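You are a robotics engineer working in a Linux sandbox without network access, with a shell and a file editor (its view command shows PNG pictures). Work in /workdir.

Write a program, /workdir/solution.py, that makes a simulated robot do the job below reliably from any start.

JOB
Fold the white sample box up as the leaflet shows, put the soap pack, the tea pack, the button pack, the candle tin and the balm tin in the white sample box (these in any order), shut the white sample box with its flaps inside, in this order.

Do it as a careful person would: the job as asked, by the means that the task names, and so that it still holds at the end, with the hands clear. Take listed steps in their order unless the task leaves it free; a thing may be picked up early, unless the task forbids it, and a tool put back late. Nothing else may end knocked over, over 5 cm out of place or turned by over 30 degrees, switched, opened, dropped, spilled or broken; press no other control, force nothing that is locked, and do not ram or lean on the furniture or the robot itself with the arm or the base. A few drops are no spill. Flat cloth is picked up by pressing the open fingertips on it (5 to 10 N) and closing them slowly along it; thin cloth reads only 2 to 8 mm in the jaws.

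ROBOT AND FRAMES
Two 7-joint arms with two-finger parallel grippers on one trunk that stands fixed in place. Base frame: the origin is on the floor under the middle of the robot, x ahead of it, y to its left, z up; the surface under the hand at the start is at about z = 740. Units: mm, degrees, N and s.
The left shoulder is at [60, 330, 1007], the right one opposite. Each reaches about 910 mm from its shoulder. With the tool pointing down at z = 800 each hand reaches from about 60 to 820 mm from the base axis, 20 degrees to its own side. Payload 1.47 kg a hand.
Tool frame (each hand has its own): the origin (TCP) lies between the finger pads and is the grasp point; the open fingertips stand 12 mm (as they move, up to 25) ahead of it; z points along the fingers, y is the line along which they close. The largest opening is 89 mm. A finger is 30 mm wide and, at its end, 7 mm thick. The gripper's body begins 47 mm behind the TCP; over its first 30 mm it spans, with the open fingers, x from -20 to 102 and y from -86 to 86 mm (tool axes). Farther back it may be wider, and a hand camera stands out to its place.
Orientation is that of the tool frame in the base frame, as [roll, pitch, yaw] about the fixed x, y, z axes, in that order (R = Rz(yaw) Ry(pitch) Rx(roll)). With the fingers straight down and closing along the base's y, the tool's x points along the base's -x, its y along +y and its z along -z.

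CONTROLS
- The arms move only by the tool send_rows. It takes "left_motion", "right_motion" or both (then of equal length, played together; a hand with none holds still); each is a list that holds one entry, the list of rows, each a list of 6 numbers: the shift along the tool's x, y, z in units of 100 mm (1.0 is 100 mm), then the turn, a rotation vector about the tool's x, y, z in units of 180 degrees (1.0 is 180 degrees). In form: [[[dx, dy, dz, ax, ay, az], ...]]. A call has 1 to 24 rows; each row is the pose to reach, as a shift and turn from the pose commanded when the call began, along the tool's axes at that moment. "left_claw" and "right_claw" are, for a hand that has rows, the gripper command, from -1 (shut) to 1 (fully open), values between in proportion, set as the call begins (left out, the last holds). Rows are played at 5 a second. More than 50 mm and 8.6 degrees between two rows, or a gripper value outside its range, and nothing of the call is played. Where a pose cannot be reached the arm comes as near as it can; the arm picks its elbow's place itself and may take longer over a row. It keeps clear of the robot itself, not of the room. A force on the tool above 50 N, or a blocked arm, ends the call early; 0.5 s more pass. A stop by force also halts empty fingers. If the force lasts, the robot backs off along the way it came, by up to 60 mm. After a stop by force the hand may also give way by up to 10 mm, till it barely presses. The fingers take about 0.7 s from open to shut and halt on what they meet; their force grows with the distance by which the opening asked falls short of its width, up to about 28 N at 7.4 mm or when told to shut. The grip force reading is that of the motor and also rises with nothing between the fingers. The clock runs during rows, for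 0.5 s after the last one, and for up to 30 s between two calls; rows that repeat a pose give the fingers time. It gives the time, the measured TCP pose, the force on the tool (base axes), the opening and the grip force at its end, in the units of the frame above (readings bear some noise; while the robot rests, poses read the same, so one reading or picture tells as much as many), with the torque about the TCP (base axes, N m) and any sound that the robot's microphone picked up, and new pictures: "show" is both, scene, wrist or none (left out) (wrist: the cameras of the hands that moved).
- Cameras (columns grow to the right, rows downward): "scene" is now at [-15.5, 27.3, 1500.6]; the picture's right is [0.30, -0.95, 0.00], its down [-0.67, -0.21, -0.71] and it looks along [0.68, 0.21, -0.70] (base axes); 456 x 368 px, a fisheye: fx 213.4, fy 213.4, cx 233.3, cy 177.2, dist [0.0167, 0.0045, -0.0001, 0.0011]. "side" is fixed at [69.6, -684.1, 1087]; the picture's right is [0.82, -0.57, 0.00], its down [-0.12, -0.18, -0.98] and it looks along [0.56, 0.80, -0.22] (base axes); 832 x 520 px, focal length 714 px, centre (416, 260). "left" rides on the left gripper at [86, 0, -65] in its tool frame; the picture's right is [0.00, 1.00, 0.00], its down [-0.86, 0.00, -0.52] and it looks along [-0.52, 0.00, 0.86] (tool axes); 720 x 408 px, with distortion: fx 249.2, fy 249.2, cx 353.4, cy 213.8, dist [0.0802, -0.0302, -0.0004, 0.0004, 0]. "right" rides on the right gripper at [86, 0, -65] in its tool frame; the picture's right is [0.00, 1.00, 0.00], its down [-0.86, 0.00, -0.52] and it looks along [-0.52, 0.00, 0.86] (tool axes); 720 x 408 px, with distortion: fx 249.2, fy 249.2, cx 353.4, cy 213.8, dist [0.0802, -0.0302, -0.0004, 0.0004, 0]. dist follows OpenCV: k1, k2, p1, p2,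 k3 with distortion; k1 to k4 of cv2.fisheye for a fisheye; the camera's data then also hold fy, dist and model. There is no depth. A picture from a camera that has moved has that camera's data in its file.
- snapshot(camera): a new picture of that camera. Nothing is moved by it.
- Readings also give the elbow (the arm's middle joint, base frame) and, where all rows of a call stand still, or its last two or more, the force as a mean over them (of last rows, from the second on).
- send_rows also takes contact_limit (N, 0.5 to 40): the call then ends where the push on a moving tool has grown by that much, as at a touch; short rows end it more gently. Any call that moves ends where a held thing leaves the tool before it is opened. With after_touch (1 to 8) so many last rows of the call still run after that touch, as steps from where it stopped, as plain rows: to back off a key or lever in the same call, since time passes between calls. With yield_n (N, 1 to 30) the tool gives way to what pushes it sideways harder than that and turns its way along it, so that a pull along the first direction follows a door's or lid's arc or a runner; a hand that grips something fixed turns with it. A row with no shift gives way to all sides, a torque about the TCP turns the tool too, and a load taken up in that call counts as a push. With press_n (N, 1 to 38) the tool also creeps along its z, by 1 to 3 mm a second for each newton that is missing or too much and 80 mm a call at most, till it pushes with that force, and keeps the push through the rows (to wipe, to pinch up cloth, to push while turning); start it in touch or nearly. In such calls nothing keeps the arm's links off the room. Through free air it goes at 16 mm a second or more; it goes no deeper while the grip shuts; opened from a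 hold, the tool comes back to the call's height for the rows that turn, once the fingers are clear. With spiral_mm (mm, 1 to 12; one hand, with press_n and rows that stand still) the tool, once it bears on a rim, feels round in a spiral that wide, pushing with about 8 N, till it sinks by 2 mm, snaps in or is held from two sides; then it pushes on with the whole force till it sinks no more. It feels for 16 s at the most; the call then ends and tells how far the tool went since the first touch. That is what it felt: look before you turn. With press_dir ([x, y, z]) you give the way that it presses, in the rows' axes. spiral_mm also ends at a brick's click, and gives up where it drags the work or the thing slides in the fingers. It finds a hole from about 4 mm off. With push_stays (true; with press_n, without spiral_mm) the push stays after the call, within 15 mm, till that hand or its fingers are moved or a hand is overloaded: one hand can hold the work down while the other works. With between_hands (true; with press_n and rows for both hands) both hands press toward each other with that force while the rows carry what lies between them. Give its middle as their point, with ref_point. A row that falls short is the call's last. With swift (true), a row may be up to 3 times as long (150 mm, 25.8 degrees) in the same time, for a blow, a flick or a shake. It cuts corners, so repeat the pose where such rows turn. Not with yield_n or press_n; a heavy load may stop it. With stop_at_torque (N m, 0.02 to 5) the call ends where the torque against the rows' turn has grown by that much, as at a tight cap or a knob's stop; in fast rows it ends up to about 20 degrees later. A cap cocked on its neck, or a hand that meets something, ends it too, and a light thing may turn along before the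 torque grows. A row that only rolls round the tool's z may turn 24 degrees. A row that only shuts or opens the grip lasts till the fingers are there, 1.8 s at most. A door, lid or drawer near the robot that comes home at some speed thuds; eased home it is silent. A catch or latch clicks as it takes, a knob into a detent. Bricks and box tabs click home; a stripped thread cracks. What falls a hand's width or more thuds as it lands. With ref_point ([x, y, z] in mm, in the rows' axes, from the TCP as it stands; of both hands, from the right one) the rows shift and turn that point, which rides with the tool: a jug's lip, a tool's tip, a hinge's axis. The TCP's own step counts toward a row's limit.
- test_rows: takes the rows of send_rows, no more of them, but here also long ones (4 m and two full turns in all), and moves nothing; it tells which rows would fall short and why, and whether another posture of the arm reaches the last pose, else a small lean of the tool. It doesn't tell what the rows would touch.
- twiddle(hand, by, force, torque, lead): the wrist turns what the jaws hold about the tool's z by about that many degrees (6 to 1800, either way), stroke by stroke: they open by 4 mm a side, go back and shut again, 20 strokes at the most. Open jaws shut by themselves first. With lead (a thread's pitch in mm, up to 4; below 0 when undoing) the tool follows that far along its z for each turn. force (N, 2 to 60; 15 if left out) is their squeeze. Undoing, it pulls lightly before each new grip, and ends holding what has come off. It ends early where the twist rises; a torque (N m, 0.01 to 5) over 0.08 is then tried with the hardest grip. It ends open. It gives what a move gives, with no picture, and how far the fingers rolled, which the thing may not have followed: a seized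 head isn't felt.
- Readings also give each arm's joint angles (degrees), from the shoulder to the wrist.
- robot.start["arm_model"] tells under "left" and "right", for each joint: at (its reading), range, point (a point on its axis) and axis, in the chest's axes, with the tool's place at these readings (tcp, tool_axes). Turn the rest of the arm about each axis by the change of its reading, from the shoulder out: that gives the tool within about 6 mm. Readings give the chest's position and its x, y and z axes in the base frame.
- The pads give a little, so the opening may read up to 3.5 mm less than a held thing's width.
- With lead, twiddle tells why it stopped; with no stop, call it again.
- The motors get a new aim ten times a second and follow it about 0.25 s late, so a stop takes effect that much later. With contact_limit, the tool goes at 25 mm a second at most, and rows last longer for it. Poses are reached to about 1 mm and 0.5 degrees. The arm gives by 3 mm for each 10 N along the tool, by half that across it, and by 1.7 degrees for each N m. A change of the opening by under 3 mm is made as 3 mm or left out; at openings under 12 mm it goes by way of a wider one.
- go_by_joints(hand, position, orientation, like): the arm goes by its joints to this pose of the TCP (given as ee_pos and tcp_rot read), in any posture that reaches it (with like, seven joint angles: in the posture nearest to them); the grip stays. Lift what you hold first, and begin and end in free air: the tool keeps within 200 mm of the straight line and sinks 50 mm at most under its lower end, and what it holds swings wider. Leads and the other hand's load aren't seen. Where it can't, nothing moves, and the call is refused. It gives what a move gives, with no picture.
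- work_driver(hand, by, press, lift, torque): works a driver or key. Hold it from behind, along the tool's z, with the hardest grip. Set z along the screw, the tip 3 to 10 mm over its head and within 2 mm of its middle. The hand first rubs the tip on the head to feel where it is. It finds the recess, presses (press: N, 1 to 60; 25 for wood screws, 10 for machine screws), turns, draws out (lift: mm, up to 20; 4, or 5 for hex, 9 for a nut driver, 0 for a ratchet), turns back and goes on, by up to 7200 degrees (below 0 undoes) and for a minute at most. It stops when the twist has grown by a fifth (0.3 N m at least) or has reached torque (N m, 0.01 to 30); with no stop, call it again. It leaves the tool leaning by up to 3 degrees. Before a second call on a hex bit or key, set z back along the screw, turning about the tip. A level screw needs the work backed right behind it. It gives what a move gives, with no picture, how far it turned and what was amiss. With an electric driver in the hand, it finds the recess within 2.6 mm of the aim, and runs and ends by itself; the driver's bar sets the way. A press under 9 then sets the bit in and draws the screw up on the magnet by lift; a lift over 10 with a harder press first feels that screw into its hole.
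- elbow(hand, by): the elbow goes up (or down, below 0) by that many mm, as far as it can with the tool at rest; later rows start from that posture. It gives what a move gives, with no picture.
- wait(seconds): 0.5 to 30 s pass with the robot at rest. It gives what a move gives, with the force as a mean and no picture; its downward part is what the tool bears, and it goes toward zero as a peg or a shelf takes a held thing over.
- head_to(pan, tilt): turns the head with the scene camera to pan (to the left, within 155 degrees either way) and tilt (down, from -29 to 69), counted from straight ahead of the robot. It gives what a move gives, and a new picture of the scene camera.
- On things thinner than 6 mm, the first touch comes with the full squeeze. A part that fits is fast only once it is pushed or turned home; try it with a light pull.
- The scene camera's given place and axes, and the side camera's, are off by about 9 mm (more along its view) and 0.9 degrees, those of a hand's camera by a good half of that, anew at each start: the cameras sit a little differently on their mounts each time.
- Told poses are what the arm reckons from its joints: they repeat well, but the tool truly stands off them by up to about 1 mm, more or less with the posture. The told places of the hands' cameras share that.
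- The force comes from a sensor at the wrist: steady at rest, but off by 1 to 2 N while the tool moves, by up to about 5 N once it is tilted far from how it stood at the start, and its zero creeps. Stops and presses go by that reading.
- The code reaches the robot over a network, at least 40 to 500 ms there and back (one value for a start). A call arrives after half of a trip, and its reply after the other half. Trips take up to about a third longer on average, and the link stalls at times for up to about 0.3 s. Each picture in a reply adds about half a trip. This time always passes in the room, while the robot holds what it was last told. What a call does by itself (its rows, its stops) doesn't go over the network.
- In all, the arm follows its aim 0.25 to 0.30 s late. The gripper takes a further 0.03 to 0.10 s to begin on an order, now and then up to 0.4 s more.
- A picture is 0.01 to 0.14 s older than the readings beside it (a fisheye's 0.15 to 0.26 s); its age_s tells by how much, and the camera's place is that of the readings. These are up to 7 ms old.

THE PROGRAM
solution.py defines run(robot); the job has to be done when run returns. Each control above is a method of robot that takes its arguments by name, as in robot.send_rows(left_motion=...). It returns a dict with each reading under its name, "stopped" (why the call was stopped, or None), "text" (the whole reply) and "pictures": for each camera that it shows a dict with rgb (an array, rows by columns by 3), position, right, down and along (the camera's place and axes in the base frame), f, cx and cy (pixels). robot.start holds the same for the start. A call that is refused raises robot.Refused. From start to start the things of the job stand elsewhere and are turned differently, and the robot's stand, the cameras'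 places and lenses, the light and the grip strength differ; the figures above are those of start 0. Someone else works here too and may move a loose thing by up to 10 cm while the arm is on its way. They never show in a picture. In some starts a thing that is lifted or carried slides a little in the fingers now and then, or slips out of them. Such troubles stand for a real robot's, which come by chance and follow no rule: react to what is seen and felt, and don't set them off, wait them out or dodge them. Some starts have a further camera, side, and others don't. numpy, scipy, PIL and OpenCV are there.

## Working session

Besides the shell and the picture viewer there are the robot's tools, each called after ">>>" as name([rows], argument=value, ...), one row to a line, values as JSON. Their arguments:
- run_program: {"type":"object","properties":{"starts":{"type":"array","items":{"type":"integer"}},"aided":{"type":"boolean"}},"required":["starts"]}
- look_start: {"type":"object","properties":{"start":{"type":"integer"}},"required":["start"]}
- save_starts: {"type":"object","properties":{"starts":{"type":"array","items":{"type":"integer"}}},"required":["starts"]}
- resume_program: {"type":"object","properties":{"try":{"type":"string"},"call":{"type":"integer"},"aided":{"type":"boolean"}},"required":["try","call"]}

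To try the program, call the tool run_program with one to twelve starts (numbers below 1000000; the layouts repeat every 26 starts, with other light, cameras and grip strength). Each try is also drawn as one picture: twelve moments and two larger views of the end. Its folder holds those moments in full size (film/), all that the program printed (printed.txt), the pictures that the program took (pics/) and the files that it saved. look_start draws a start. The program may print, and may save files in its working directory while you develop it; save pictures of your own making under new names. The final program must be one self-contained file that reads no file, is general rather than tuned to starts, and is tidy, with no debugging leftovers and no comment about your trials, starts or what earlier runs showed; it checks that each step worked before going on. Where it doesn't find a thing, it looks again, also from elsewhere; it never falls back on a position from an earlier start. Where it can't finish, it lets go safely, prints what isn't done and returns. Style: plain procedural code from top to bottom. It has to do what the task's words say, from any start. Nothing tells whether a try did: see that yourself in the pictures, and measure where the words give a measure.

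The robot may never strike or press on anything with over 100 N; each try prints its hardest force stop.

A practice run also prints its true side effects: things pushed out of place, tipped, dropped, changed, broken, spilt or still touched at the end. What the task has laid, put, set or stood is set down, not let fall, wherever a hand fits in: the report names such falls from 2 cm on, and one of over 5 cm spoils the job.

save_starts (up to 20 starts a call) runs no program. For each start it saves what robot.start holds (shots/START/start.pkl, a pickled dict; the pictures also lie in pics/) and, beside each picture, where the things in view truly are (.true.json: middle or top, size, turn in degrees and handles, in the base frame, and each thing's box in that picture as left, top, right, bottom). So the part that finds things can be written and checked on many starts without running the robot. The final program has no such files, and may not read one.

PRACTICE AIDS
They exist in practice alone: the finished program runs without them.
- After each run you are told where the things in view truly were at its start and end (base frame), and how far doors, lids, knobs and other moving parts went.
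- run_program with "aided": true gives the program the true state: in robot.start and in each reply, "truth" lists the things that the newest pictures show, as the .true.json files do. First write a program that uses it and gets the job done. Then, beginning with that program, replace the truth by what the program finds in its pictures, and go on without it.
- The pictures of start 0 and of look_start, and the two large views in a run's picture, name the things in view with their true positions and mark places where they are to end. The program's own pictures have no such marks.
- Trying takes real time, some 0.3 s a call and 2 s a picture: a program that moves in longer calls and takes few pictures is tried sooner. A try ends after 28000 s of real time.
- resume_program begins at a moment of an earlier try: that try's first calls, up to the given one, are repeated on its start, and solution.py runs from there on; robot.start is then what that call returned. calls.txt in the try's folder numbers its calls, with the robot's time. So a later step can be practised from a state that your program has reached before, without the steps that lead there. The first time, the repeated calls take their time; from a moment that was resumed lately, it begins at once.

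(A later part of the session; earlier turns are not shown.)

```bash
def grasp_pose(where, heading, lean, width, lift=0.0):
    """The pose in which the jaws hold a thing of this width that stands lift above the table at where."""
    point = np.array([where[0], where[1], 5 + lift]) - toward(heading) * (15 - lean / 5)
    return tool(point, heading, -lean, tip=np.add(open_tip(width), (-15, 0, 0)), frame=BASE)


def choose_grasp(name, lengthwise):
    """The hand, heading, lean and width that take a thing with most room for the fingers."""
    where = S['things'][name]
    length, width, _ = THINGS[name]['size']
    others = [placed(thing_corners(other), at)[:, :2] for other, at in S['things'].items() if other != name]
    choices = []
    for hand in (R, L) if lengthwise else (R,):
        away = where[:2] - shoulder(hand)[:2]
        bearing = np.degrees(np.arctan2(away[1], away[0]))
        for turn in range(0, 360, 15 if length == width else 90 if lengthwise else 180):
            heading, across = where[2] + turn, length if turn % 180 else width
            off = abs(wrapped(heading - bearing))
            fingers = [where[:2] + (toward(heading) * a + toward(heading + 90) * b * (across / 2 + 22))[:2]
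                       for a in (-15, 0, 15) for b in (-1, 1)]
            room = min(-cv2.pointPolygonTest(cv2.convexHull(np.float32(other)), tuple(finger), True)
                       for finger in fingers for other in others)
            for lean in (0, 15, 30, 40, 50):
                gain = 275 * np.sin(np.radians(lean)) * np.cos(np.radians(off)) - 45 * (1 - np.cos(np.radians(lean))) * 3
                if off <= (125 if lean == 0 else 60) and np.linalg.norm(away) < 712 + gain + lean / 2:
                    score = 6 * min(room, 10) - lean - off / 10 - (across - width) - 60 * (hand == L)
                    choices.append((score, hand, heading, lean, across))
    for score, hand, heading, lean, across in sorted(choices, reverse=True)[:12]:
        if posture(hand, grasp_pose(where[:2] + toward(heading)[:2] * 6, heading, lean, across)) is not None:
            return score, hand, heading, lean, across
    raise Trouble(f'the {name} lies out of reach')


def pick_up(name, lengthwise=False):
    """Take a thing and lift it a little. Gives the hand, heading, lean and width of the grasp; None if it missed."""
    _, hand, heading, lean, width = choose_grasp(name, lengthwise)
    was = S['things'][name]
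    position, turn = grasp_pose(was, heading, lean, width)
    travel(hand, (position - turn[:, 2] * 80 + UP * 60, turn))
    move(hand, (position - turn[:, 2] * 70, turn), jaws=width + 20)
    where, share = fit_thing(look(hand)[0], name, was)
    trace_thing(name, where, share, hand, heading, lean, width)  #T
    if share < 0.4:
        return None
    S['things'][name] = where
    turned = wrapped(where[2] - was[2], 180) if THINGS[name]['size'][0] > THINGS[name]['size'][1] else 0
    if np.linalg.norm(where[:2] - was[:2]) > 25 or abs(turned) > 25:
        return pick_up(name, lengthwise)
    heading += turned
    position, turn = grasp_pose(where, heading, lean, width)
    move(hand, (position - turn[:, 2] * 50, turn), (position - turn[:, 2] * 22, turn))
    if not move(hand, (position, turn), contact_limit=4):
        set_jaws(hand, 0)
        trace('held', opening(hand))  #T
        if abs(opening(hand) - width + 1) < 4 and not move(hand, grasp_pose(where, heading, lean, width, 30)):
            return hand, heading, lean, width
        set_jaws(hand, width + 20)
    rise(hand, 80)
    return None


def still_held(hand, width):
    return abs(opening(hand) - width + 1) < 6


def set_down(hand, pose, width):
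    """Lower what is held from just over a pose till it stands, and let go. Gives how far above the pose it stood."""
    move(hand, shifted(pose, -8 * UP), contact_limit=2)
    height = reading(hand)[0][2] - pose[0][2]
    set_jaws(hand, width + 7)
    return height


def free_spot(hand, name):
    """A place for a thing, clear of the others, off the ground that folding needs and near the right arm."""
    xs, ys = ((400, 500, 600, 690), (-300, -400)) if hand == R else ((560, 640), (-110, -30, 50))
    others = [at[:2] for other, at in S['things'].items() if other != name]
    spots = [np.array([x + dx, max(y, S['right'] + 55)]) for x in xs for y in ys for dx in (0, -30)]
    outline = cv2.convexHull(np.float32(placed([(x, y, 0) for p in PANELS.values() for x, y in p[3]], S['box'])[:, :2]))

    def merit(spot):
        room = min(np.linalg.norm(spot - other) for other in others)
        return 10 * min(room, 60 - cv2.pointPolygonTest(outline, tuple(map(float, spot)), True), 98) + spot[0] / 10

    return max(spots, key=merit)


def in_the_way(name):
    where = S['things'][name]
    return where[1] > -270 or not 300 < np.linalg.norm(where[:2] - shoulder(R)[:2]) < 690


def clear_the_ground():
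    """Set the five things aside, where the right hand can take them from straight above."""
    for _ in range(16):
        names = [name for name in THINGS if in_the_way(name)]
        if not names:
            return
        name = max(names, key=lambda n: choose_grasp(n, True)[0])
        grasp = pick_up(name, lengthwise=True)
        if grasp:
            hand, heading, lean, width = grasp
            was, spot = S['things'][name], free_spot(hand, name)
            bearings = [np.degrees(np.arctan2(*(p[:2] - shoulder(hand)[:2])[::-1])) for p in (was, spot)]
            heading += bearings[1] - bearings[0]
            move(hand, grasp_pose(spot, heading, lean, width, 30), grasp_pose(spot, heading, lean, width, 10), step=30)
            if still_held(hand, width):
                height = set_down(hand, grasp_pose(spot, heading, lean, width), width)
                trace('parked', name, spot, height)  #T
                S['things'][name] = np.array([spot[0], spot[1], was[2] + bearings[1] - bearings[0]])
                rise(hand, 80)
                if hand == L:
                    stand_by(L)
                continue
        stand_by(L)
        locate(name)
    raise Trouble('the things could not be set aside')

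EOF
cat > e_fold.py <<'EOF'

# ---------------------------------------------------------------- bringing the blank to the work place

BALANCE = np.array([0.0, 60.0, 0.0])


def drag_blank(shift):
    """Slide the blank by a shift in the base frame, with a fingertip on its middle."""
    middle = placed(BALANCE, S['box'])[:2]
    length = np.linalg.norm(shift)
    move(L, tool((*middle, 40), -90, frame=BASE), tool((*middle, 9), -90, frame=BASE), jaws=0)
    lean_on(L, 12, -UP)
    position, turn = aim(L)
    stroke = np.r_[shift, 0] * (min(length, 170) * 1.1 + 6) / length
    press(L, [(position + stroke, turn)], 12, -UP, step=9)
    S['box'] = S['box'] + stroke / 1.15


def push_round(angle, goal):
    """Turn the blank by pushing one of its ends sideways. Tells whether either end could be got at."""
    way = np.sign(angle)
    plans = []
    for x, y in ((-83 * way, -160), (128 * way, 218), (72 * way, 296)):
        pivot = placed((0, BALANCE[1] - 140 ** 2 / (y - BALANCE[1]), 0), S['box'])
        out = np.sign(x) * toward(S['box'][2])
        start = placed((x, y, 0), S['box']) + out * (15 * abs(out[1]) + 5.5 * abs(out[0]) + 8)
        sweep = angle + way * np.degrees(8 / np.linalg.norm(start - pivot))
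        path = np.array([pivot + about(UP, a) @ (start - pivot) for a in np.linspace(0, sweep, 9)])
        reach = np.linalg.norm(path[:, :2] - shoulder(L)[:2], axis=1)
        middle = pivot + about(UP, angle) @ (placed(BALANCE, S['box']) - pivot)
        if S['near'] + 25 < path[:, 0].min() and path[:, 0].max() < S['far'] - 70 and 290 < reach.min() and reach.max() < 705:
            plans.append((np.linalg.norm(middle[:2] - goal), path, middle))
    if not plans:
        return False
    _, path, middle = min(plans, key=lambda plan: plan[0])
    move(L, tool((*path[0, :2], 40), -90, frame=BASE), tool((*path[0, :2], 6), -90, frame=BASE), jaws=0)
    lean_on(L, 2.5, -UP)
    position, turn = aim(L)
    press(L, [(position + point - path[0], turn) for point in path[1:]], 2.5, -UP, step=15)
    yaw = S['box'][2] + angle
    S['box'] = np.r_[(middle - about(UP, yaw) @ BALANCE)[:2], yaw]
    return True


def bring_blank():
    """Bring the blank in front of the robot, its lid to the left, where both hands reach it."""
    stand_by(R)
    for _ in range(16):
        middle, yaw = placed(BALANCE, S['box'])[:2], S['box'][2]
        goal = np.array([S['work'], 125.0])
        if abs(yaw) > 40:
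            goal[0] = np.clip(S['far'] - 320, S['near'] + 140, S['work'])
        miss = goal - middle
        if abs(yaw) < 7 and np.linalg.norm(miss) < 20:
            return
        crowded = middle[0] > S['far'] - 285 and miss[0] < -20 or miss[0] > 60
        if abs(yaw) < 7 or crowded or np.linalg.norm(miss) > 160 or not push_round(np.clip(-yaw, -50, 50), goal):
            drag_blank(miss)
        rise(L, 60)
        middle = placed(BALANCE, S['box'])
        move(L, tool((middle[0] + 20, middle[1] - 70, 220), -90, frame=BASE))
        measure_box(L)
    raise Trouble('the blank could not be brought within reach of both hands')


def calibrate():
    """Look at the flat blank from three sides with each hand, to learn how the cameras sit on them."""
    for _ in range(3):
        pics = []
        for hand, headings in ((L, (-120, -30, 60)), (R, (130, 45, -45))):
            travel(hand, tool((0, 40, 140), headings[0]))
            for heading, height in zip(headings, (110, 220, 110)):
                move(hand, tool(np.array([0, 40, height]) + 40 * toward(heading), heading), jaws=0)
                pics += look(hand)
            stand_by(hand)
        where, share = fit_box(pics, S['box'], {}, list(PANELS), cameras=(L, R), reaches=(25, 14, 6, 3, 3))
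        trace_box(where, share)  #T
        trace('mounts', S['mount'][L], S['mount'][R])  #T
        if share > 0.85:
            S['box'] = where
            return
        S['mount'].update({L: np.zeros(6), R: np.zeros(6)})
        measure_box(L, R)
        bring_blank()
    raise Trouble('the blank could not be measured')


# ---------------------------------------------------------------- folding

def on_panel(name, radius, angle, lean=0):
    """The pose in which the fingertips' edge bears on the back of a panel folded up by angle."""
    _, hinge, out, _ = PANELS[name]
    cos, sin = np.cos(np.radians(angle)), np.sin(np.radians(angle))
    point = np.array([*hinge, CARD / 2]) + toward(out) * (radius * cos + CARD / 2 * sin) + UP * (radius * sin - CARD / 2 * cos)
    return tool(point, out, lean, TOE)


def beside(name, distance, height):
    """The pose in which the fingertips' edge stands that far out from a panel's hinge."""
    _, hinge, out, _ = PANELS[name]
    return tool(np.array([*hinge, height]) + toward(out) * distance, out, tip=TOE)


def catch_edge(hand, name, length, newtons):
    """Set the fingertips on the table and against the edge of a flat panel."""
    move(hand, beside(name, length + 4, 4), step=20)
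    lean_on(hand, 3, -UP)
    lean_on(hand, newtons, -toward(PANELS[name][2]), 6)


def crease(name, worker, holder, hold_at, hold_lean, length, overfold, rest):
    """Raise a short panel by its edge while the other hand pins the card, and fold it past upright so that it stays."""
    out = PANELS[name][2]
    inward = -toward(out)

    def holding(height):
        return tool((*hold_at, height), out + 180, hold_lean, HEEL if hold_lean else TIP)

    for attempt in range(3):
        move_hands({holder: [holding(85), holding(7)], worker: [beside(name, length + 30, 85), beside(name, length + 30, 30)]},
                   step=30, jaws=0)
        pin(holder, 32)
        catch_edge(worker, name, length, 14 + 2 * attempt)
        start = aim(worker)
        press(worker, [shifted(start, inward * length * (1 - np.cos(a)) + UP * (2 + length * np.sin(a)))
                       for a in np.radians(np.arange(4, 53, 4))], 14 + 2 * attempt, inward)
        trace_hands('lifted', worker, holder)  #T
        move(worker, *[on_panel(name, length - 11, a) for a in np.linspace(75, overfold, 12)])
        trace_hands('over', worker, holder)  #T
        act('wait', seconds=9)
        move(worker, *[on_panel(name, length - 11, a) for a in np.linspace(overfold - 10, 60, 10)])
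        move_hands({holder: [holding(95)], worker: [beside(name, 70, 95)]}, step=30)
        S['folds'][name] = rest
        pics = measure_box(worker, holder)
        if seen_fold(pics, name, [rest, 50, 25, 0]) == rest:
            return
        S['folds'][name] = 0
    raise Trouble(f'the panel {name} would not fold up')


def fold_sides():
    travel(L, tool((-120, 0, 140), 180))
    travel(R, tool((120, 0, 140), 0))
    measure_box(L, R)
    for sx, worker, holder in ((1, R, L), (-1, L, R)):
        crease(('side', sx), worker, holder, (-58 * sx, 0), 0, 53.3, 153, 87)
        S['folds']['ear', sx, 1] = S['folds']['ear', sx, -1] = -12


def fold_ear(sx, sy):
    """Sweep an ear inward, well past square, while the other hand pins the box's floor."""
    worker, holder = (L, R) if sy > 0 else (R, L)

    def sweeping(angle, height=15):
        cos, sin = np.cos(np.radians(angle)), np.sin(np.radians(angle))
        return tool((sx * (88.5 - 40 * sin + 15.5 * cos), sy * (73.2 + 40 * cos + 15.5 * sin), height), 90 * sy)

    def holding(height):
        return tool((-50 * sx, -35 * sy, height), -90 * sy)

    for _ in range(3):
        move_hands({holder: [holding(90), holding(7)], worker: [sweeping(-50, 90), sweeping(-50, 62)]}, step=30)
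        pin(holder, 20)
        if not move(worker, sweeping(-50), contact_limit=4):
            move(worker, *[sweeping(a) for a in np.linspace(-35, 152, 18)])
            trace_hands('ear', worker, holder)  #T
            act('wait', seconds=6)
            move(worker, *[sweeping(a) for a in np.linspace(140, 65, 7)])
        rise(worker, 65)
        move_hands({holder: [holding(95)], worker: [tool((110 * sx, 100 * sy, 95), 90 * sy)]}, step=30)
        S['folds']['ear', sx, sy] = 90
        pics = measure_box(worker, holder)
        if seen_fold(pics, ('ear', sx, sy), [90, 30, 0, -20]) == 90:
            return
    raise Trouble('an ear would not fold in')


def fold_ears():
    move(R, tool((120, -100, 130), -45), tool((60, -200, 130), -90))
    travel(L, tool((-100, 150, 140), 90))
    for sx, sy in ((-1, 1), (1, 1), (1, -1), (-1, -1)):
        fold_ear(sx, sy)


def square_sides():
    """Nudge both sides upright, so that the ears lie low enough for the front wall to roll over them."""
    def both(x, height):
        return {L: tool((-x, 0, height), 90), R: tool((x, 0, height), -90)}

    for way, step in (([both(130, 95), both(130, 35)], 40), ([both(97, 35)] * 4, 6), ([both(112, 35), both(130, 95)], 30)):
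        move_hands({hand: [poses[hand] for poses in way] for hand in (L, R)}, step=step)
        trace_hands('square', L, R)  #T
    move_hands({L: [tool((0, 110, 95), 90)], R: [tool((0, -200, 95), -90)]})
    measure_box(L, R)


def raise_front():
    """Scoop the front wall up and bend its top over the ears. Tells whether the fingers got under it."""
    catch_edge(R, 'front', 112, 8)
    heights = [1.5, 3, 4.5, 6.5, 9, 11.5, 14, 16, 18, 19, 20, 21, 22, 22, 22, 22, 22]
    leans = [0] * 6 + [3, 7, 11, 15, 20, 24] + [28] * 5
    inward = [0] * 10 + [0.5, 1, 2, 3, 4, 5, 6]
    offset = aim(R)[0] - beside('front', 112, 0)[0]
    poses = [tool((0, -76.5 - np.sqrt(112 ** 2 - max(z - 2, 0) ** 2) + u, z), -90, lean, TOE)
             for z, lean, u in zip(heights, leans, inward)]
    press(R, [(position + offset, turn) for position, turn in poses], 8, toward(90))
    trace_hands('scoop', R, L)  #T
    if fingertip(R, TOE)[1] > -160:
        return False
    move(R, *[on_panel('front', 94, a, 28) for a in range(20, 91, 10)], step=8)
    trace_hands('up', R, L, snap=R)  #T
    move(R, *[tool((0, -76.5 + 44 * np.sin(a) - 1.3 * np.cos(a), 54.5 + 44 * np.cos(a) + 1.3 * np.sin(a)), -90,
                   28 - 15 * a, TOE) for a in np.radians([30, 60, 80, 88])], step=6)
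    trace_hands('bent', R, L, snap=R)  #T
    act('wait', seconds=6)
    move(R, tool((0, -50, 85), -90, tip=TOE), tool((0, -90, 95), -90, tip=TOE), tool((0, -140, 85), -90, tip=TOE), step=15)
    return True


def roll_front():
    """With the jaws open, push the inner wall over and down with one finger, then draw it to the front wall."""
    def straddling(y, height, width):
        return tool((0, y - width / 2 - 2, height), 0, tip=open_tip(width))

    move(R, straddling(-150, 80, 44), jaws=44)
    for y, height in ((-110, 77), (-72, 77), (-48, 66), (-40, 55), (-39, 42), (-39, 28)):
        move(R, straddling(y, height, 44), step=6)
        trace_hands('roll', R, L, snap=R if height in (55, 28) else None)  #T
        if np.linalg.norm(force(R)) > 25:
            return
    for width, height in ((30, 22), (18, 20)):
        move(R, *[straddling(width - 77, height, width)] * 3, jaws=width)
        trace_hands('draw', R, L, snap=R)  #T


def on_front_wall(height):
    return tool((0, -73.2, height), 0)


def fold_front():
    for attempt in range(3):
        move_hands({L: [tool((0, 45, z), 90, 20, HEEL) for z in (90, 7)], R: [beside('front', 125, z) for z in (90, 30)]},
                   step=30, jaws=0)
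        pin(L, 28)
        if raise_front():
            break
        move_hands({L: [tool((0, 110, 110), 90)], R: [tool((0, -220, 110), -90)]})
        measure_box(L, R)
    else:
        raise Trouble('the front wall would not lift')
    S['clicks'] = 0
    roll_front()
    move(L, tool((0, 45, 70), 90, 20, HEEL), tool((0, 200, 120), 90), step=25)
    for attempt in range(3):
        move(R, on_front_wall(10), jaws=20, step=5)
        set_jaws(R, 0)
        trace_hands('pinched %.1f' % opening(R), R, snap=R)  #T
        set_jaws(R, 22)
        rise(R, 75)
        move(R, on_front_wall(66), jaws=0)
        move(R, on_front_wall(50), contact_limit=2)
        trace_hands('top', R)  #T
        pin(R, 30)
        trace_hands('pressed %d' % S['clicks'], R, snap=R)  #T
        rise(R, 90)
        if S['clicks'] >= 2:
            break
        move(R, on_front_wall(70), jaws=35)
    else:
        raise Trouble('the inner wall would not lock')
    S['folds'].update({'front': 90, 'rim': 84, 'inner': 96, ('side', -1): 89, ('side', 1): 89})
    S['firm'] = ['front', ('side', -1), ('side', 1)]
    move(R, tool((60, -150, 120), -20))
    measure_box(R, L)


def shift_tray(where):
    """Slide the tray by its front wall."""
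    for _ in range(3):
        move(R, on_front_wall(90), on_front_wall(62), jaws=35)
        if not move(R, on_front_wall(15), contact_limit=4):
            set_jaws(R, 0)
            S['box'] = np.array(where, float)
            move(R, on_front_wall(15), step=20)
            set_jaws(R, 25)
        rise(R, 90)
        move_hands({R: [tool((80, -60, 120), 0)], L: [tool((0, 260, 130), 90)]}, jaws=0)
        measure_box(R, L)
        if np.all(np.abs(S['box'] - where) < [10, 10, 3]):
            return
    raise Trouble('the tray could not be moved')


def fold_lid_flaps():
    travel(L, tool((-140, 215, 140), 180))
    crease(('wing', -1), L, R, (55, 215), 12, 46, 142, 84)
    crease(('wing', 1), R, L, (-55, 215), 12, 46, 142, 84)
    move(R, tool((80, 100, 130), -45), tool((0, -50, 130), -90))
    travel(L, tool((0, 330, 140), 90))
    crease('flap', L, R, (0, 145), 12, 46.3, 143, 84)


def push_back_wall(angles):
    move(L, *[on_panel('back', 175, a, 35) for a in angles], step=15)


def raise_back():
    """Lift the lid by its flap, then push it and the back wall upright from behind."""
    hinge = np.array([0, 76.5, CARD / 2])

    def on_flap(angle, out=0):
        point = np.array([0, 275.5, 26]) + out * toward(90) * 0.1 + out * UP
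        return tool(hinge + about((1, 0, 0), angle) @ (point - hinge), 0, 6 - angle, lean_to=90)

    for _ in range(3):
        move(R, tool((0, -35, 90), -90, 10, HEEL), tool((0, -35, 7), -90, 10, HEEL), step=30)
        pin(R, 10)
        move(L, on_flap(0, 70), on_flap(0, 28), jaws=40)
        move(L, on_flap(0), contact_limit=4)
        set_jaws(L, 0)
        move(L, *[on_flap(a) for a in np.linspace(5, 58, 12)])
        trace_hands('lifted %.1f' % opening(L), L, R)  #T
        act('wait', seconds=4)
        move(L, *[on_flap(a) for a in (50, 42, 34, 26)])
        set_jaws(L, 40)
        move(L, on_flap(26, 55), tool((0, 290, 180), 45), tool((0, 310, 150), 90, 35, TOE), jaws=40)
        S['folds']['back'] = seen_fold(look(L, R), 'back', [16, 25, 8, 0])
        trace('back', S['folds']['back'])  #T
        if S['folds']['back'] > 8:
            break
    else:
        raise Trouble('the lid would not lift')
    move(L, tool((0, 295, 25), 90, 35, TOE), tool((0, 255, 25), 90, 35, TOE), jaws=0)
    push_back_wall(np.linspace(10, 94, 15))
    trace_hands('upright', L, R)  #T
    act('wait', seconds=8)
    push_back_wall(np.linspace(85, 30, 8))
    move_hands({L: [tool((0, 320, 130), 90, 20, TOE)], R: [tool((0, -35, 100), -90)]})
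    move_hands({L: [tool((0, 340, 200), 90)], R: [tool((60, -120, 130), -60)]})
    S['folds']['back'] = 42
    pics = measure_box(R, L)
    S['folds']['back'] = seen_fold(pics, 'back', [42, 36, 48, 54, 30, 20, 10])
    trace('back', S['folds']['back'])  #T
    if S['folds']['back'] < 30:
        raise Trouble('the back wall would not stand up')

EOF
cat > f_pack.py <<'EOF'

# ---------------------------------------------------------------- packing and shutting

def in_box_frame(where):
    return about(UP, -S['box'][2]) @ (placed([0, 0, 0], where) - placed([0, 0, 0], S['box']))


def lies_in_box(pics, name):
    """Whether the pictures show the thing near its place in the box."""
    for pic in pics:
        where, share = fit_thing(pic, name, placed([*THINGS[name]['place'], 0], S['box']), CARD)
        trace_thing(name, where, share)  #T
        if share > 0.25 and np.all(np.abs(in_box_frame(where)[:2]) < [60, 48]):
            S['things'][name] = where
            return True
    return False


def put_in(name):
    thing = THINGS[name]
    for _ in range(6):
        grasp = pick_up(name)
        if grasp:
            _, heading, _, width = grasp
            wanted = S['box'][2] - thing['lies']

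            def held(x, y, lift):
                return grasp_pose(placed((x, y, 0), S['box']), wanted, 0, width, lift)

            x, y = thing['place']
            stopped = move(R, held(x, -135, 30), held(x, -125, 66), held(x, y, 66), held(x, y, 26), step=30)
            if not stopped and still_held(R, width):
                height = set_down(R, held(x, y, CARD), width)
                trace_hands('set down %.1f' % height, R)  #T
                rise(R, 75, step=20)
                move(R, tool((0, 40, 150), -90))
                if lies_in_box(measure_box(R, L), name):
                    return
        rise(R, 100)
        locate(name)
    raise Trouble(f'the {name} could not be put in')


def part_packs():
    """Open the fingers between the first two packs, to make room for the third."""
    move(R, tool((-1, -23, 90), -90), tool((-1, -23, 28), -90), jaws=0)
    if not move(R, tool((-1, -23, 14.5), -90), contact_limit=3):
        for width in (18, 30, 41, 52):
            move(R, *[tool((-1, -23, 14.5), -90, tip=open_tip(width))] * 2, jaws=width)
        set_jaws(R, 35)
    rise(R, 90)


def pack():
    for name in THINGS:
        if name == 'button pack':
            part_packs()
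        put_in(name)


def shut():
    """Push the lid over; the right fingertips stand on the front wall as a ramp that leads the flap inside."""
    def on_lid(angle, radius, lean=0):
        cos, sin = np.cos(np.radians(angle)), np.sin(np.radians(angle))
        return tool((0, 76.5 - radius * sin + CARD / 2 * cos, 54.5 + radius * cos + CARD / 2 * sin), 90, lean, TOE)

    def ramp(y, height):
        return tool((0, y, height), -90, 18, TOE)

    move(R, ramp(-64.5, 100), ramp(-64.5, 68), jaws=0)
    move(R, ramp(-64.5, 50), contact_limit=2)
    pin(R, 8)
    move(L, tool((0, 320, 130), 90, 20, TOE), on_panel('back', 195, 25, 35))
    push_back_wall(np.linspace(30, 95, 9))
    for angle, radius, lean in ((15, 115, 25), (30, 100, 15), (45, 85, 8), (55, 75, 0), (60, 75, 0), (64, 75, 0), (68, 75, 0), (73, 75, 0), (77, 75, 0)):
        move(L, on_lid(angle, radius, lean), step=8)
        trace_hands('lid %d' % angle, L, R, snap=L if angle in (45, 68, 77) else None)  #T
        if np.linalg.norm(force(L)) > 25:
            raise Trouble('the lid is stuck')
    move(R, ramp(-80, 70), ramp(-160, 110), step=15)
    move(L, on_lid(84, 75), on_lid(91.5, 75), step=5)
    trace_hands('down', L, snap=L)  #T
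    act('wait', seconds=5)
    rise(L, 150, step=15)
    S['folds'].update({'back': 90, 'lid': 91, 'flap': 88})
    act('wait', seconds=5)
    pics = measure_box(L, R)
    trace('lid', seen_fold(pics, 'lid', [91, 85, 80, 70, 50]))  #T


# ---------------------------------------------------------------- the job

def look_round():
    stand_by(L)
    stand_by(R)
    feel_table()
    pics = look(L, R)
    S['box'] = search_box(pics + look('scene'), {})
    pics = measure_box(L, R) + look('scene')
    survey_table(pics)
    S['work'] = max(470, S['near'] + 170)
    for name in THINGS:
        S['things'][name] = find_thing(pics, name)
        if S['things'][name] is None:
            locate(name)
    trace('table', S['table'], S['near'], S['right'], S['far'])  #T


def tray_to_the_right():
    shift_tray((S['work'], -110, 0))


STEPS = [look_round, clear_the_ground, bring_blank, calibrate, fold_sides, fold_ears, square_sides, fold_front,
         tray_to_the_right, fold_lid_flaps, raise_back, pack, shut]


def run(robot):
    S.update(robot=robot, last=robot.start, table=740.0, box=np.zeros(3), folds={}, firm=[], things={}, turn={},
             clicks=0, mount={camera: np.zeros(6) for camera in (L, R, 'scene')})
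    for step in dev_steps(STEPS):
        dev_stage(step)  #T
        try:
            step()
        except Trouble as trouble:
            print('Not done:', trouble)
            return
    dev_stage(None)  #T
EOF
cat > z_dev.py <<'EOF'

import pickle, base64, time
np.set_printoptions(precision=1, suppress=True, linewidth=200)
PRE = 'white sample box'
SHORT = {'left side':'LS','right side':'RS','left front ear':'LF','right front ear':'RF','left back ear':'LB','right back ear':'RB','front wall':'FW','wall top':'WT','inner wall':'IW','back wall':'BW','lid':'LID','left lid wing':'LW','right lid wing':'RW','lid flap':'FL'}
TRUTH = {}; SHOWN = {}; CALLS = [0]
def truth_of(r):
    t = r.get('truth') or []
    if isinstance(t, dict): t = t.get('things', [])
    return {x['name']: x for x in t}
class Counted:
    def __init__(self, robot): self.r = robot; self.start = robot.start; self.Refused = robot.Refused
    def __getattr__(self, name):
        def f(**kw):
            r = getattr(self.r, name)(**kw); CALLS[0] += 1
            if name == 'snapshot': TRUTH.update(truth_of(r))
            for l in r.get('text', '').split('\n'):
                if l.startswith('heard'): print('  >>', l, '@%d' % CALLS[0])
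            return r
        return f
def angles():
    out = []
    for k, v in SHORT.items():
        if PRE+' '+k in TRUTH:
            a = TRUTH[PRE+' '+k]['now']
            if abs(a-SHOWN.get(v, 0)) > 1.2: out.append('%s=%.0f' % (v, a)); SHOWN[v] = a
    return ' '.join(out)
def trace(*a): print(*[round(float(x), 2) if isinstance(x, (float, np.floating)) else x for x in a])
def trace_stop(why):
    if 'as was asked' not in why: print('STOP @%d' % CALLS[0], why[:110])
def trace_miss(hand, length, angle, options):
    if 'press_n' not in options and (length > 2.5 or angle > 2):
        print('miss @%d' % CALLS[0], hand, round(length, 1), round(angle, 1), np.array(S['last'][hand+'_joint angles']).round(), [l[:160] for l in S['last']['text'].split('\n') if not l.startswith(('left_', 'right_', 'chest', 'head', 'time'))][:2] if length > 5 or angle > 4 else '')
def trace_box(where, share):
    b = TRUTH.get(PRE)
    print('box', where, '%.2f' % share, '' if not b else 'err %s' % (np.r_[where[:2]-b['centre'][:2], wrapped(where[2]-b['yaw'])]), angles(), '@%d' % CALLS[0])
def trace_thing(name, where, share, *more):
    t = TRUTH.get(name)
    print(name[:6], where, '%.2f' % share, '' if not t or where is None else 'err %s' % np.r_[where[:2]-t['centre'][:2], wrapped(where[2]-t['yaw'], 180)*('pack' in name)], *[round(m) if not isinstance(m, str) else m for m in more], '@%d' % CALLS[0])
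def trace_hands(label, *hands, snap=None):
    if snap and AIDED[0]: S['robot'].snapshot(camera=snap)
    print(' ', label, ' '.join('%s %s F%s' % (h[0], fingertip(h), force(h).round()) for h in hands), angles() if snap else '')
AIDED = [False]
def dev_steps(steps):
    AIDED[0] = 'truth' in S['robot'].start
    S['robot'] = Counted(S['robot'])
    names = [s.__name__ for s in steps]
    if RESUME:
        state = pickle.loads(base64.b64decode(RESUME)); CALLS[0] = state.pop('calls')
        if 'arm_model' not in S['robot'].start: S['robot'].start = dict(S['robot'].start, arm_model=state['arm_model'])
        i = names.index(state.pop('stage')); S.update(state)
    else: i = 0
    return steps[i:names.index(UNTIL)+1 if UNTIL else None]
def dev_stage(step):
    name = step.__name__ if step else 'end'
    print('==', name, '@%d' % CALLS[0], 't=%.0f' % S['last']['time_s'], 'cpu %.0f' % time.process_time())
    state = {k: v for k, v in S.items() if k not in ('robot', 'last')}
    state.update(stage=name, calls=CALLS[0], arm_model=S['robot'].start['arm_model'])
    pickle.dump(state, open('stage_%s.pkl' % name, 'wb'))
EOF
cat > build.py <<'EOF'
"""build.py [final | resume=RUN:stage] [until=stage]"""
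import sys, base64, pickle, glob, re
args = dict(a.split('=') if '=' in a else (a, 1) for a in sys.argv[1:])
src = ''.join(open('/workdir/src/'+f).read() for f in ('a_head.py', 'b_see.py', 'c_move.py', 'd_things.py', 'e_fold.py', 'f_pack.py'))
if 'final' in args:
    src = ''.join(l for l in src.splitlines(True) if not l.rstrip().endswith('#T')).replace('dev_steps(STEPS)', 'STEPS')
else:
    blob = None
    if 'resume' in args:
        run, stage = args['resume'].split(':')
        path = glob.glob('/workdir/runs/%s*/**/stage_%s.pkl' % (run, stage), recursive=True)[0]
        st = pickle.load(open(path, 'rb')); blob = base64.b64encode(pickle.dumps(st)).decode()
        print('try', path.split('/')[3], 'call', st['calls'])
    src += open('/workdir/src/z_dev.py').read() + 'RESUME = %r\nUNTIL = %r\n' % (blob, args.get('until'))
compile(src, 'solution.py', 'exec')
open('/workdir/solution.py', 'w').write(src)
EOF
python3 build.py until=calibrate; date
```

```text
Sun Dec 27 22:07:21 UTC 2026
```

>>> run_program(starts=[2], aided=true)

```text
start 2: the program ran to its end; ended at 159 s after 81 calls; force stops 0; side effects: none; picture: runs/035_start2/film.png
truly, at the start (base frame, mm): white sample box middle [526.0, 308.0, 741.0], turned 76.0 degrees; soap pack middle [533.0, 99.0, 749.0], turned 114.0 degrees; white sample box inside top [524.0, 308.0, 743.0], turned 76.0 degrees; tea pack middle [625.0, -1.0, 749.0], turned -108.0 degrees; button pack middle [730.0, 57.0, 748.0], turned 46.0 degrees; candle tin middle [731.0, -41.0, 749.0], turned 116.0 degrees; balm tin middle [840.0, -19.0, 749.0], turned 24.0 degrees; white sample box left back ear middle [400.0, 222.0, 741.0], turned to 0.0 degrees (shut 90.0, open 0.0); cap rail middle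 [644.0, -705.0, 749.0], turned -179.0 degrees; white sample box left side middle [499.0, 198.0, 741.0], turned to -0.0 degrees (shut 90.0, open 0.0); white sample box left lid wing middle [303.0, 257.0, 741.0], turned to 0.0 degrees (shut 90.0, open 0.0); white sample box back wall middle [425.0, 332.0, 741.0], turned to -0.0 degrees (shut 90.0, open 0.0); white sample box lid middle [330.0, 355.0, 741.0], turned to -0.0 degrees (shut 90.0, open 0.0); cap rail middle [644.0, -767.0, 749.0], turned -180.0 degrees; long strip middle [644.0, -833.0, 779.0], turned -180.0 degrees; white sample box left front ear middle [599.0, 174.0, 741.0], turned to -0.0 degrees (shut 90.0, open 0.0)
truly, at the end (base frame, mm): white sample box middle [526.0, 308.0, 741.0], turned 76.0 degrees; soap pack middle [689.0, -403.0, 749.0], turned 66.0 degrees; white sample box inside top [524.0, 308.0, 743.0], turned 76.0 degrees; tea pack middle [689.0, -301.0, 749.0], turned -136.0 degrees; button pack middle [566.0, -400.0, 748.0], turned 8.0 degrees; candle tin middle [567.0, -300.0, 749.0], turned 96.0 degrees; balm tin middle [468.0, -300.0, 749.0], turned 10.0 degrees; white sample box back wall middle [425.0, 332.0, 741.0], turned to -0.0 degrees (shut 90.0, open 0.0); white sample box right back ear middle [453.0, 442.0, 741.0], turned to 0.0 degrees (shut 90.0, open 0.0); white sample box right side middle [552.0, 418.0, 741.0], turned to -0.0 degrees (shut 90.0, open 0.0); white sample box left back ear middle [400.0, 222.0, 741.0], turned to 0.0 degrees (shut 90.0, open 0.0); white sample box left side middle [499.0, 198.0, 741.0], turned to -0.0 degrees (shut 90.0, open 0.0); white sample box lid middle [330.0, 355.0, 741.0], turned to -0.0 degrees (shut 90.0, open 0.0); white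 sample box front wall middle [626.0, 284.0, 741.0], turned to -0.0 degrees (shut 90.0, open 0.0); white sample box right lid wing middle [351.0, 455.0, 741.0], turned to 0.0 degrees (shut 90.0, open 0.0); white sample box right front ear middle [652.0, 394.0, 741.0], turned to -0.0 degrees (shut 90.0, open 0.0)
truly, parts that move: white sample box left back ear turns from 90 (shut) to 0 (open) degrees: 0 at the start, 0 to 0 on the way, 0 at the end; white sample box left side turns from 90 (shut) to 0 (open) degrees: -0 at the start, -0 to -0 on the way, -0 at the end; white sample box left lid wing turns from 90 (shut) to 0 (open) degrees: 0 at the start, 0 to 0 on the way, 0 at the end; white sample box back wall turns from 90 (shut) to 0 (open) degrees: -0 at the start, -0 to -0 on the way, -0 at the end; white sample box lid turns from 90 (shut) to 0 (open) degrees: -0 at the start, -0 to -0 on the way, -0 at the end; white sample box left front ear turns from 90 (shut) to 0 (open) degrees: -0 at the start, -0 to -0 on the way, -0 at the end; white sample box right side turns from 90 (shut) to 0 (open) degrees: -0 at the start, -0 to -0 on the way, -0 at the end; white sample box right back ear turns from 90 (shut) to 0 (open) degrees: 0 at the start, 0 to 0 on the way, 0 at the end
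== look_round @0 t=0 cpu 1
box [526.  305.9  75.9] 0.77 err [ 0.  -2.1 -0.1]  @16
table 739.6 226.0 -516.0 850.0
== clear_the_ground @17 t=23 cpu 3
tea pa [624.7   2.6  72. ] 1.00 err [-0.3  3.6  0. ] right 76 0 44 @21
held 43.1
miss @26 right 2.5 0.2 [  3.  44.  -1.  85.   0.  51. -42.] 
parked tea pack [ 690 -300] 0.34
soap p [531.7 101.4 114.2] 0.98 err [-1.3  2.4  0.2] right 113 0 40 @33
held 40.1
parked soap pack [ 690 -400] 0.87
candle [733.6 -37.8  -2.6] 0.99 err [2.6 3.2 0. ] right 17 15 45 @45
held 44.5
parked candle tin [ 570 -300] 0.36
button [731.3  60.1  46.3] 0.81 err [1.3 3.1 0.3] right 51 15 36 @57
held 35.5
miss @61 right 2.7 0.4 [ 27.  67.   5.  45.  -0.  54. -18.] 
miss @62 right 3.3 0.3 [ -6.  19.  -1. 132.  17.  15. -32.] 
parked button pack [ 570 -400] 1.24
balm t [841.8 -15.7   3.1] 0.99 err [ 1.8  3.3 -0. ] right 23 40 45 @69
held 44.8
parked balm tin [ 470 -300] 2.73
== bring_blank @77 t=146 cpu 6
miss @81 left 82.6 40.4 [-105.  -99.   72.  130.   85.  110.  175.] ['left hand out of reach, approached as far as the arm can: row 6 (row 6: joint 7 at its end (1 is at the shoulder); short by 4.0 mm and 3.0 degrees)', "left joints allow a turn about the tool's z of: [350.0, 0.0]"]
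Not done: the left hand cannot get where it has to
```

```bash
cd /workdir; ls; wc -l src/*.py; cat src/a_head.py; cat src/build.py 2>/dev/null || cat build.py
```

```text
dev
pics
runs
shots
solution.py
src
start0
v
   99 src/a_head.py
  245 src/b_see.py
   16 src/build.py
  196 src/c_move.py
  194 src/d_things.py
  346 src/e_fold.py
  127 src/f_pack.py
   59 src/z_dev.py
 1282 total
"""Fold the sample box, pack the five things into it and shut it.

Units are mm, degrees and N. The box frame has its origin on the table under the middle of the box's
floor, +y toward the lid and +z up.
"""
import cv2
import numpy as np
from scipy.optimize import least_squares
from scipy.spatial.transform import Rotation

L, R = 'left', 'right'
UP = np.array([0.0, 0.0, 1.0])
CARD = 2.6
BASE = (0, 0, 0)

# Points of the shut fingertips in the tool frame: the middle, the edge away from the camera, the edge under it.
TIP, TOE, HEEL = (0, 0, 24.6), (-15, 0, 24.6), (15, 0, 24.6)

# The things to pack: length, width, height; colour as log(red/green), log(blue/green) less the table's;
# place in the box and the way that the thing's length lies there.
THINGS = {
    'soap pack': dict(size=(62, 40, 18), tint=(0.58, 0.19), place=(-37, -23), lies=90),
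    'tea pack': dict(size=(56, 44, 18), tint=(-0.27, -0.24), place=(35, -23), lies=90),
    'button pack': dict(size=(50, 36, 17), tint=(-0.20, 0.56), place=(-1, -22), lies=0),
    'candle tin': dict(size=(45, 45, 18), tint=(0.45, -0.80), place=(-33, 37), lies=90),
    'balm tin': dict(size=(45, 45, 18), tint=(1.10, 0.05), place=(33, 37), lies=90),
}
CARD_TINT = (0.24, 0.10)


def both_sides(points):
    return points + [(-x, y) for x, y in reversed(points)]


# The panels as they lie flat: parent, a point of the hinge, the way the panel leads from it, outline.
PANELS = {
    'floor': (None, (0, 0), 0, both_sides([(86.5, -76.5), (86.5, 76.5)])),
    'front': ('floor', (0, -76.5), -90, both_sides([(87, -129.7), (87, -76.5)])),
    'rim': ('front', (0, -129.7), -90, both_sides([(84, -136.4), (84, -129.7)])),
    'inner': ('rim', (0, -136.4), -90, both_sides([(81, -186), (84, -136.4)])),
    'back': ('floor', (0, 76.5), 90, both_sides([(87, 76.5), (87, 129.6)])),
    'lid': ('back', (0, 129.6), 90, both_sides([(83, 129.6), (83, 272.7)])),
    'flap': ('lid', (0, 272.7), 90, both_sides([(78, 272.7), (66, 319)])),
}
for sx in (-1, 1):
    PANELS['side', sx] = ('floor', (86.5 * sx, 0), 90 - 90 * sx,
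                          [(x * sx, y) for x, y in ((86.5, -73.2), (139.8, -73.2), (139.8, 73.2), (86.5, 73.2))])
    PANELS['wing', sx] = ('lid', (82 * sx, 215), 90 - 90 * sx,
                          [(x * sx, y) for x, y in ((82, 134.5), (100, 143.5), (114, 160), (127.8, 186),
                                                    (127.8, 249.5), (82, 267.5))])
    for sy in (-1, 1):
        PANELS['ear', sx, sy] = (('side', sx), (113 * sx, 73.2 * sy), 90 * sy,
                                 [(x * sx, y * sy + 0.5) for x, y in ((89, 73.2), (138, 73.2), (138, 113),
                                                                      (128, 133), (89, 133))])
    PANELS['tab', sx] = ('inner', (0, -186), -90,
                         [(x * sx, y) for x, y in ((30, -186), (66, -186), (64, -189), (32, -189))])

S = {}


class Trouble(Exception):
    """A step could not be done."""


# ---------------------------------------------------------------- geometry

def about(axis, degrees):
    axis = np.array(axis, float)
    return Rotation.from_rotvec(axis / np.linalg.norm(axis) * np.radians(degrees)).as_matrix()


def toward(heading):
    return np.array([np.cos(np.radians(heading)), np.sin(np.radians(heading)), 0.0])


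def wrapped(degrees, period=360):
    return (degrees + period / 2) % period - period / 2


def placed(points, where):
    """Points given in the frame of a thing that stands at where = (x, y, yaw), in the base frame."""
    return np.asarray(points, float) @ about(UP, where[2]).T + [where[0], where[1], S['table']]


def panel_frames(folds):
    """For each panel the turn and shift that take it from lying flat to its place in the box frame."""
    frames = {}
    for name, (parent, hinge, out, _) in PANELS.items():
        turn, shift = frames.get(parent, (np.eye(3), np.zeros(3)))
        fold = about(np.cross(toward(out), UP), folds.get(name, 0))
        hinge = np.array([*hinge, CARD / 2])
        frames[name] = turn @ fold, shift + turn @ (hinge - fold @ hinge)
    return frames


def panel_corners(name, frames, height=CARD / 2):
    turn, shift = frames[name]
    return np.array([(x, y, height) for x, y in PANELS[name][3]]) @ turn.T + shift

"""build.py [final | resume=RUN:stage] [until=stage]"""
import sys, base64, pickle, glob, re
args = dict(a.split('=') if '=' in a else (a, 1) for a in sys.argv[1:])
src = ''.join(open('/workdir/src/'+f).read() for f in ('a_head.py', 'b_see.py', 'c_move.py', 'd_things.py', 'e_fold.py', 'f_pack.py'))
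if 'final' in args:
    src = ''.join(l for l in src.splitlines(True) if not l.rstrip().endswith('#T')).replace('dev_steps(STEPS)', 'STEPS')
else:
    blob = None
    if 'resume' in args:
        run, stage = args['resume'].split(':')
        path = glob.glob('/workdir/runs/%s*/**/stage_%s.pkl' % (run, stage), recursive=True)[0]
        st = pickle.load(open(path, 'rb')); blob = base64.b64encode(pickle.dumps(st)).decode()
        print('try', path.split('/')[3], 'call', st['calls'])
    src += open('/workdir/src/z_dev.py').read() + 'RESUME = %r\nUNTIL = %r\n' % (blob, args.get('until'))
compile(src, 'solution.py', 'exec')
open('/workdir/solution.py', 'w').write(src)
```

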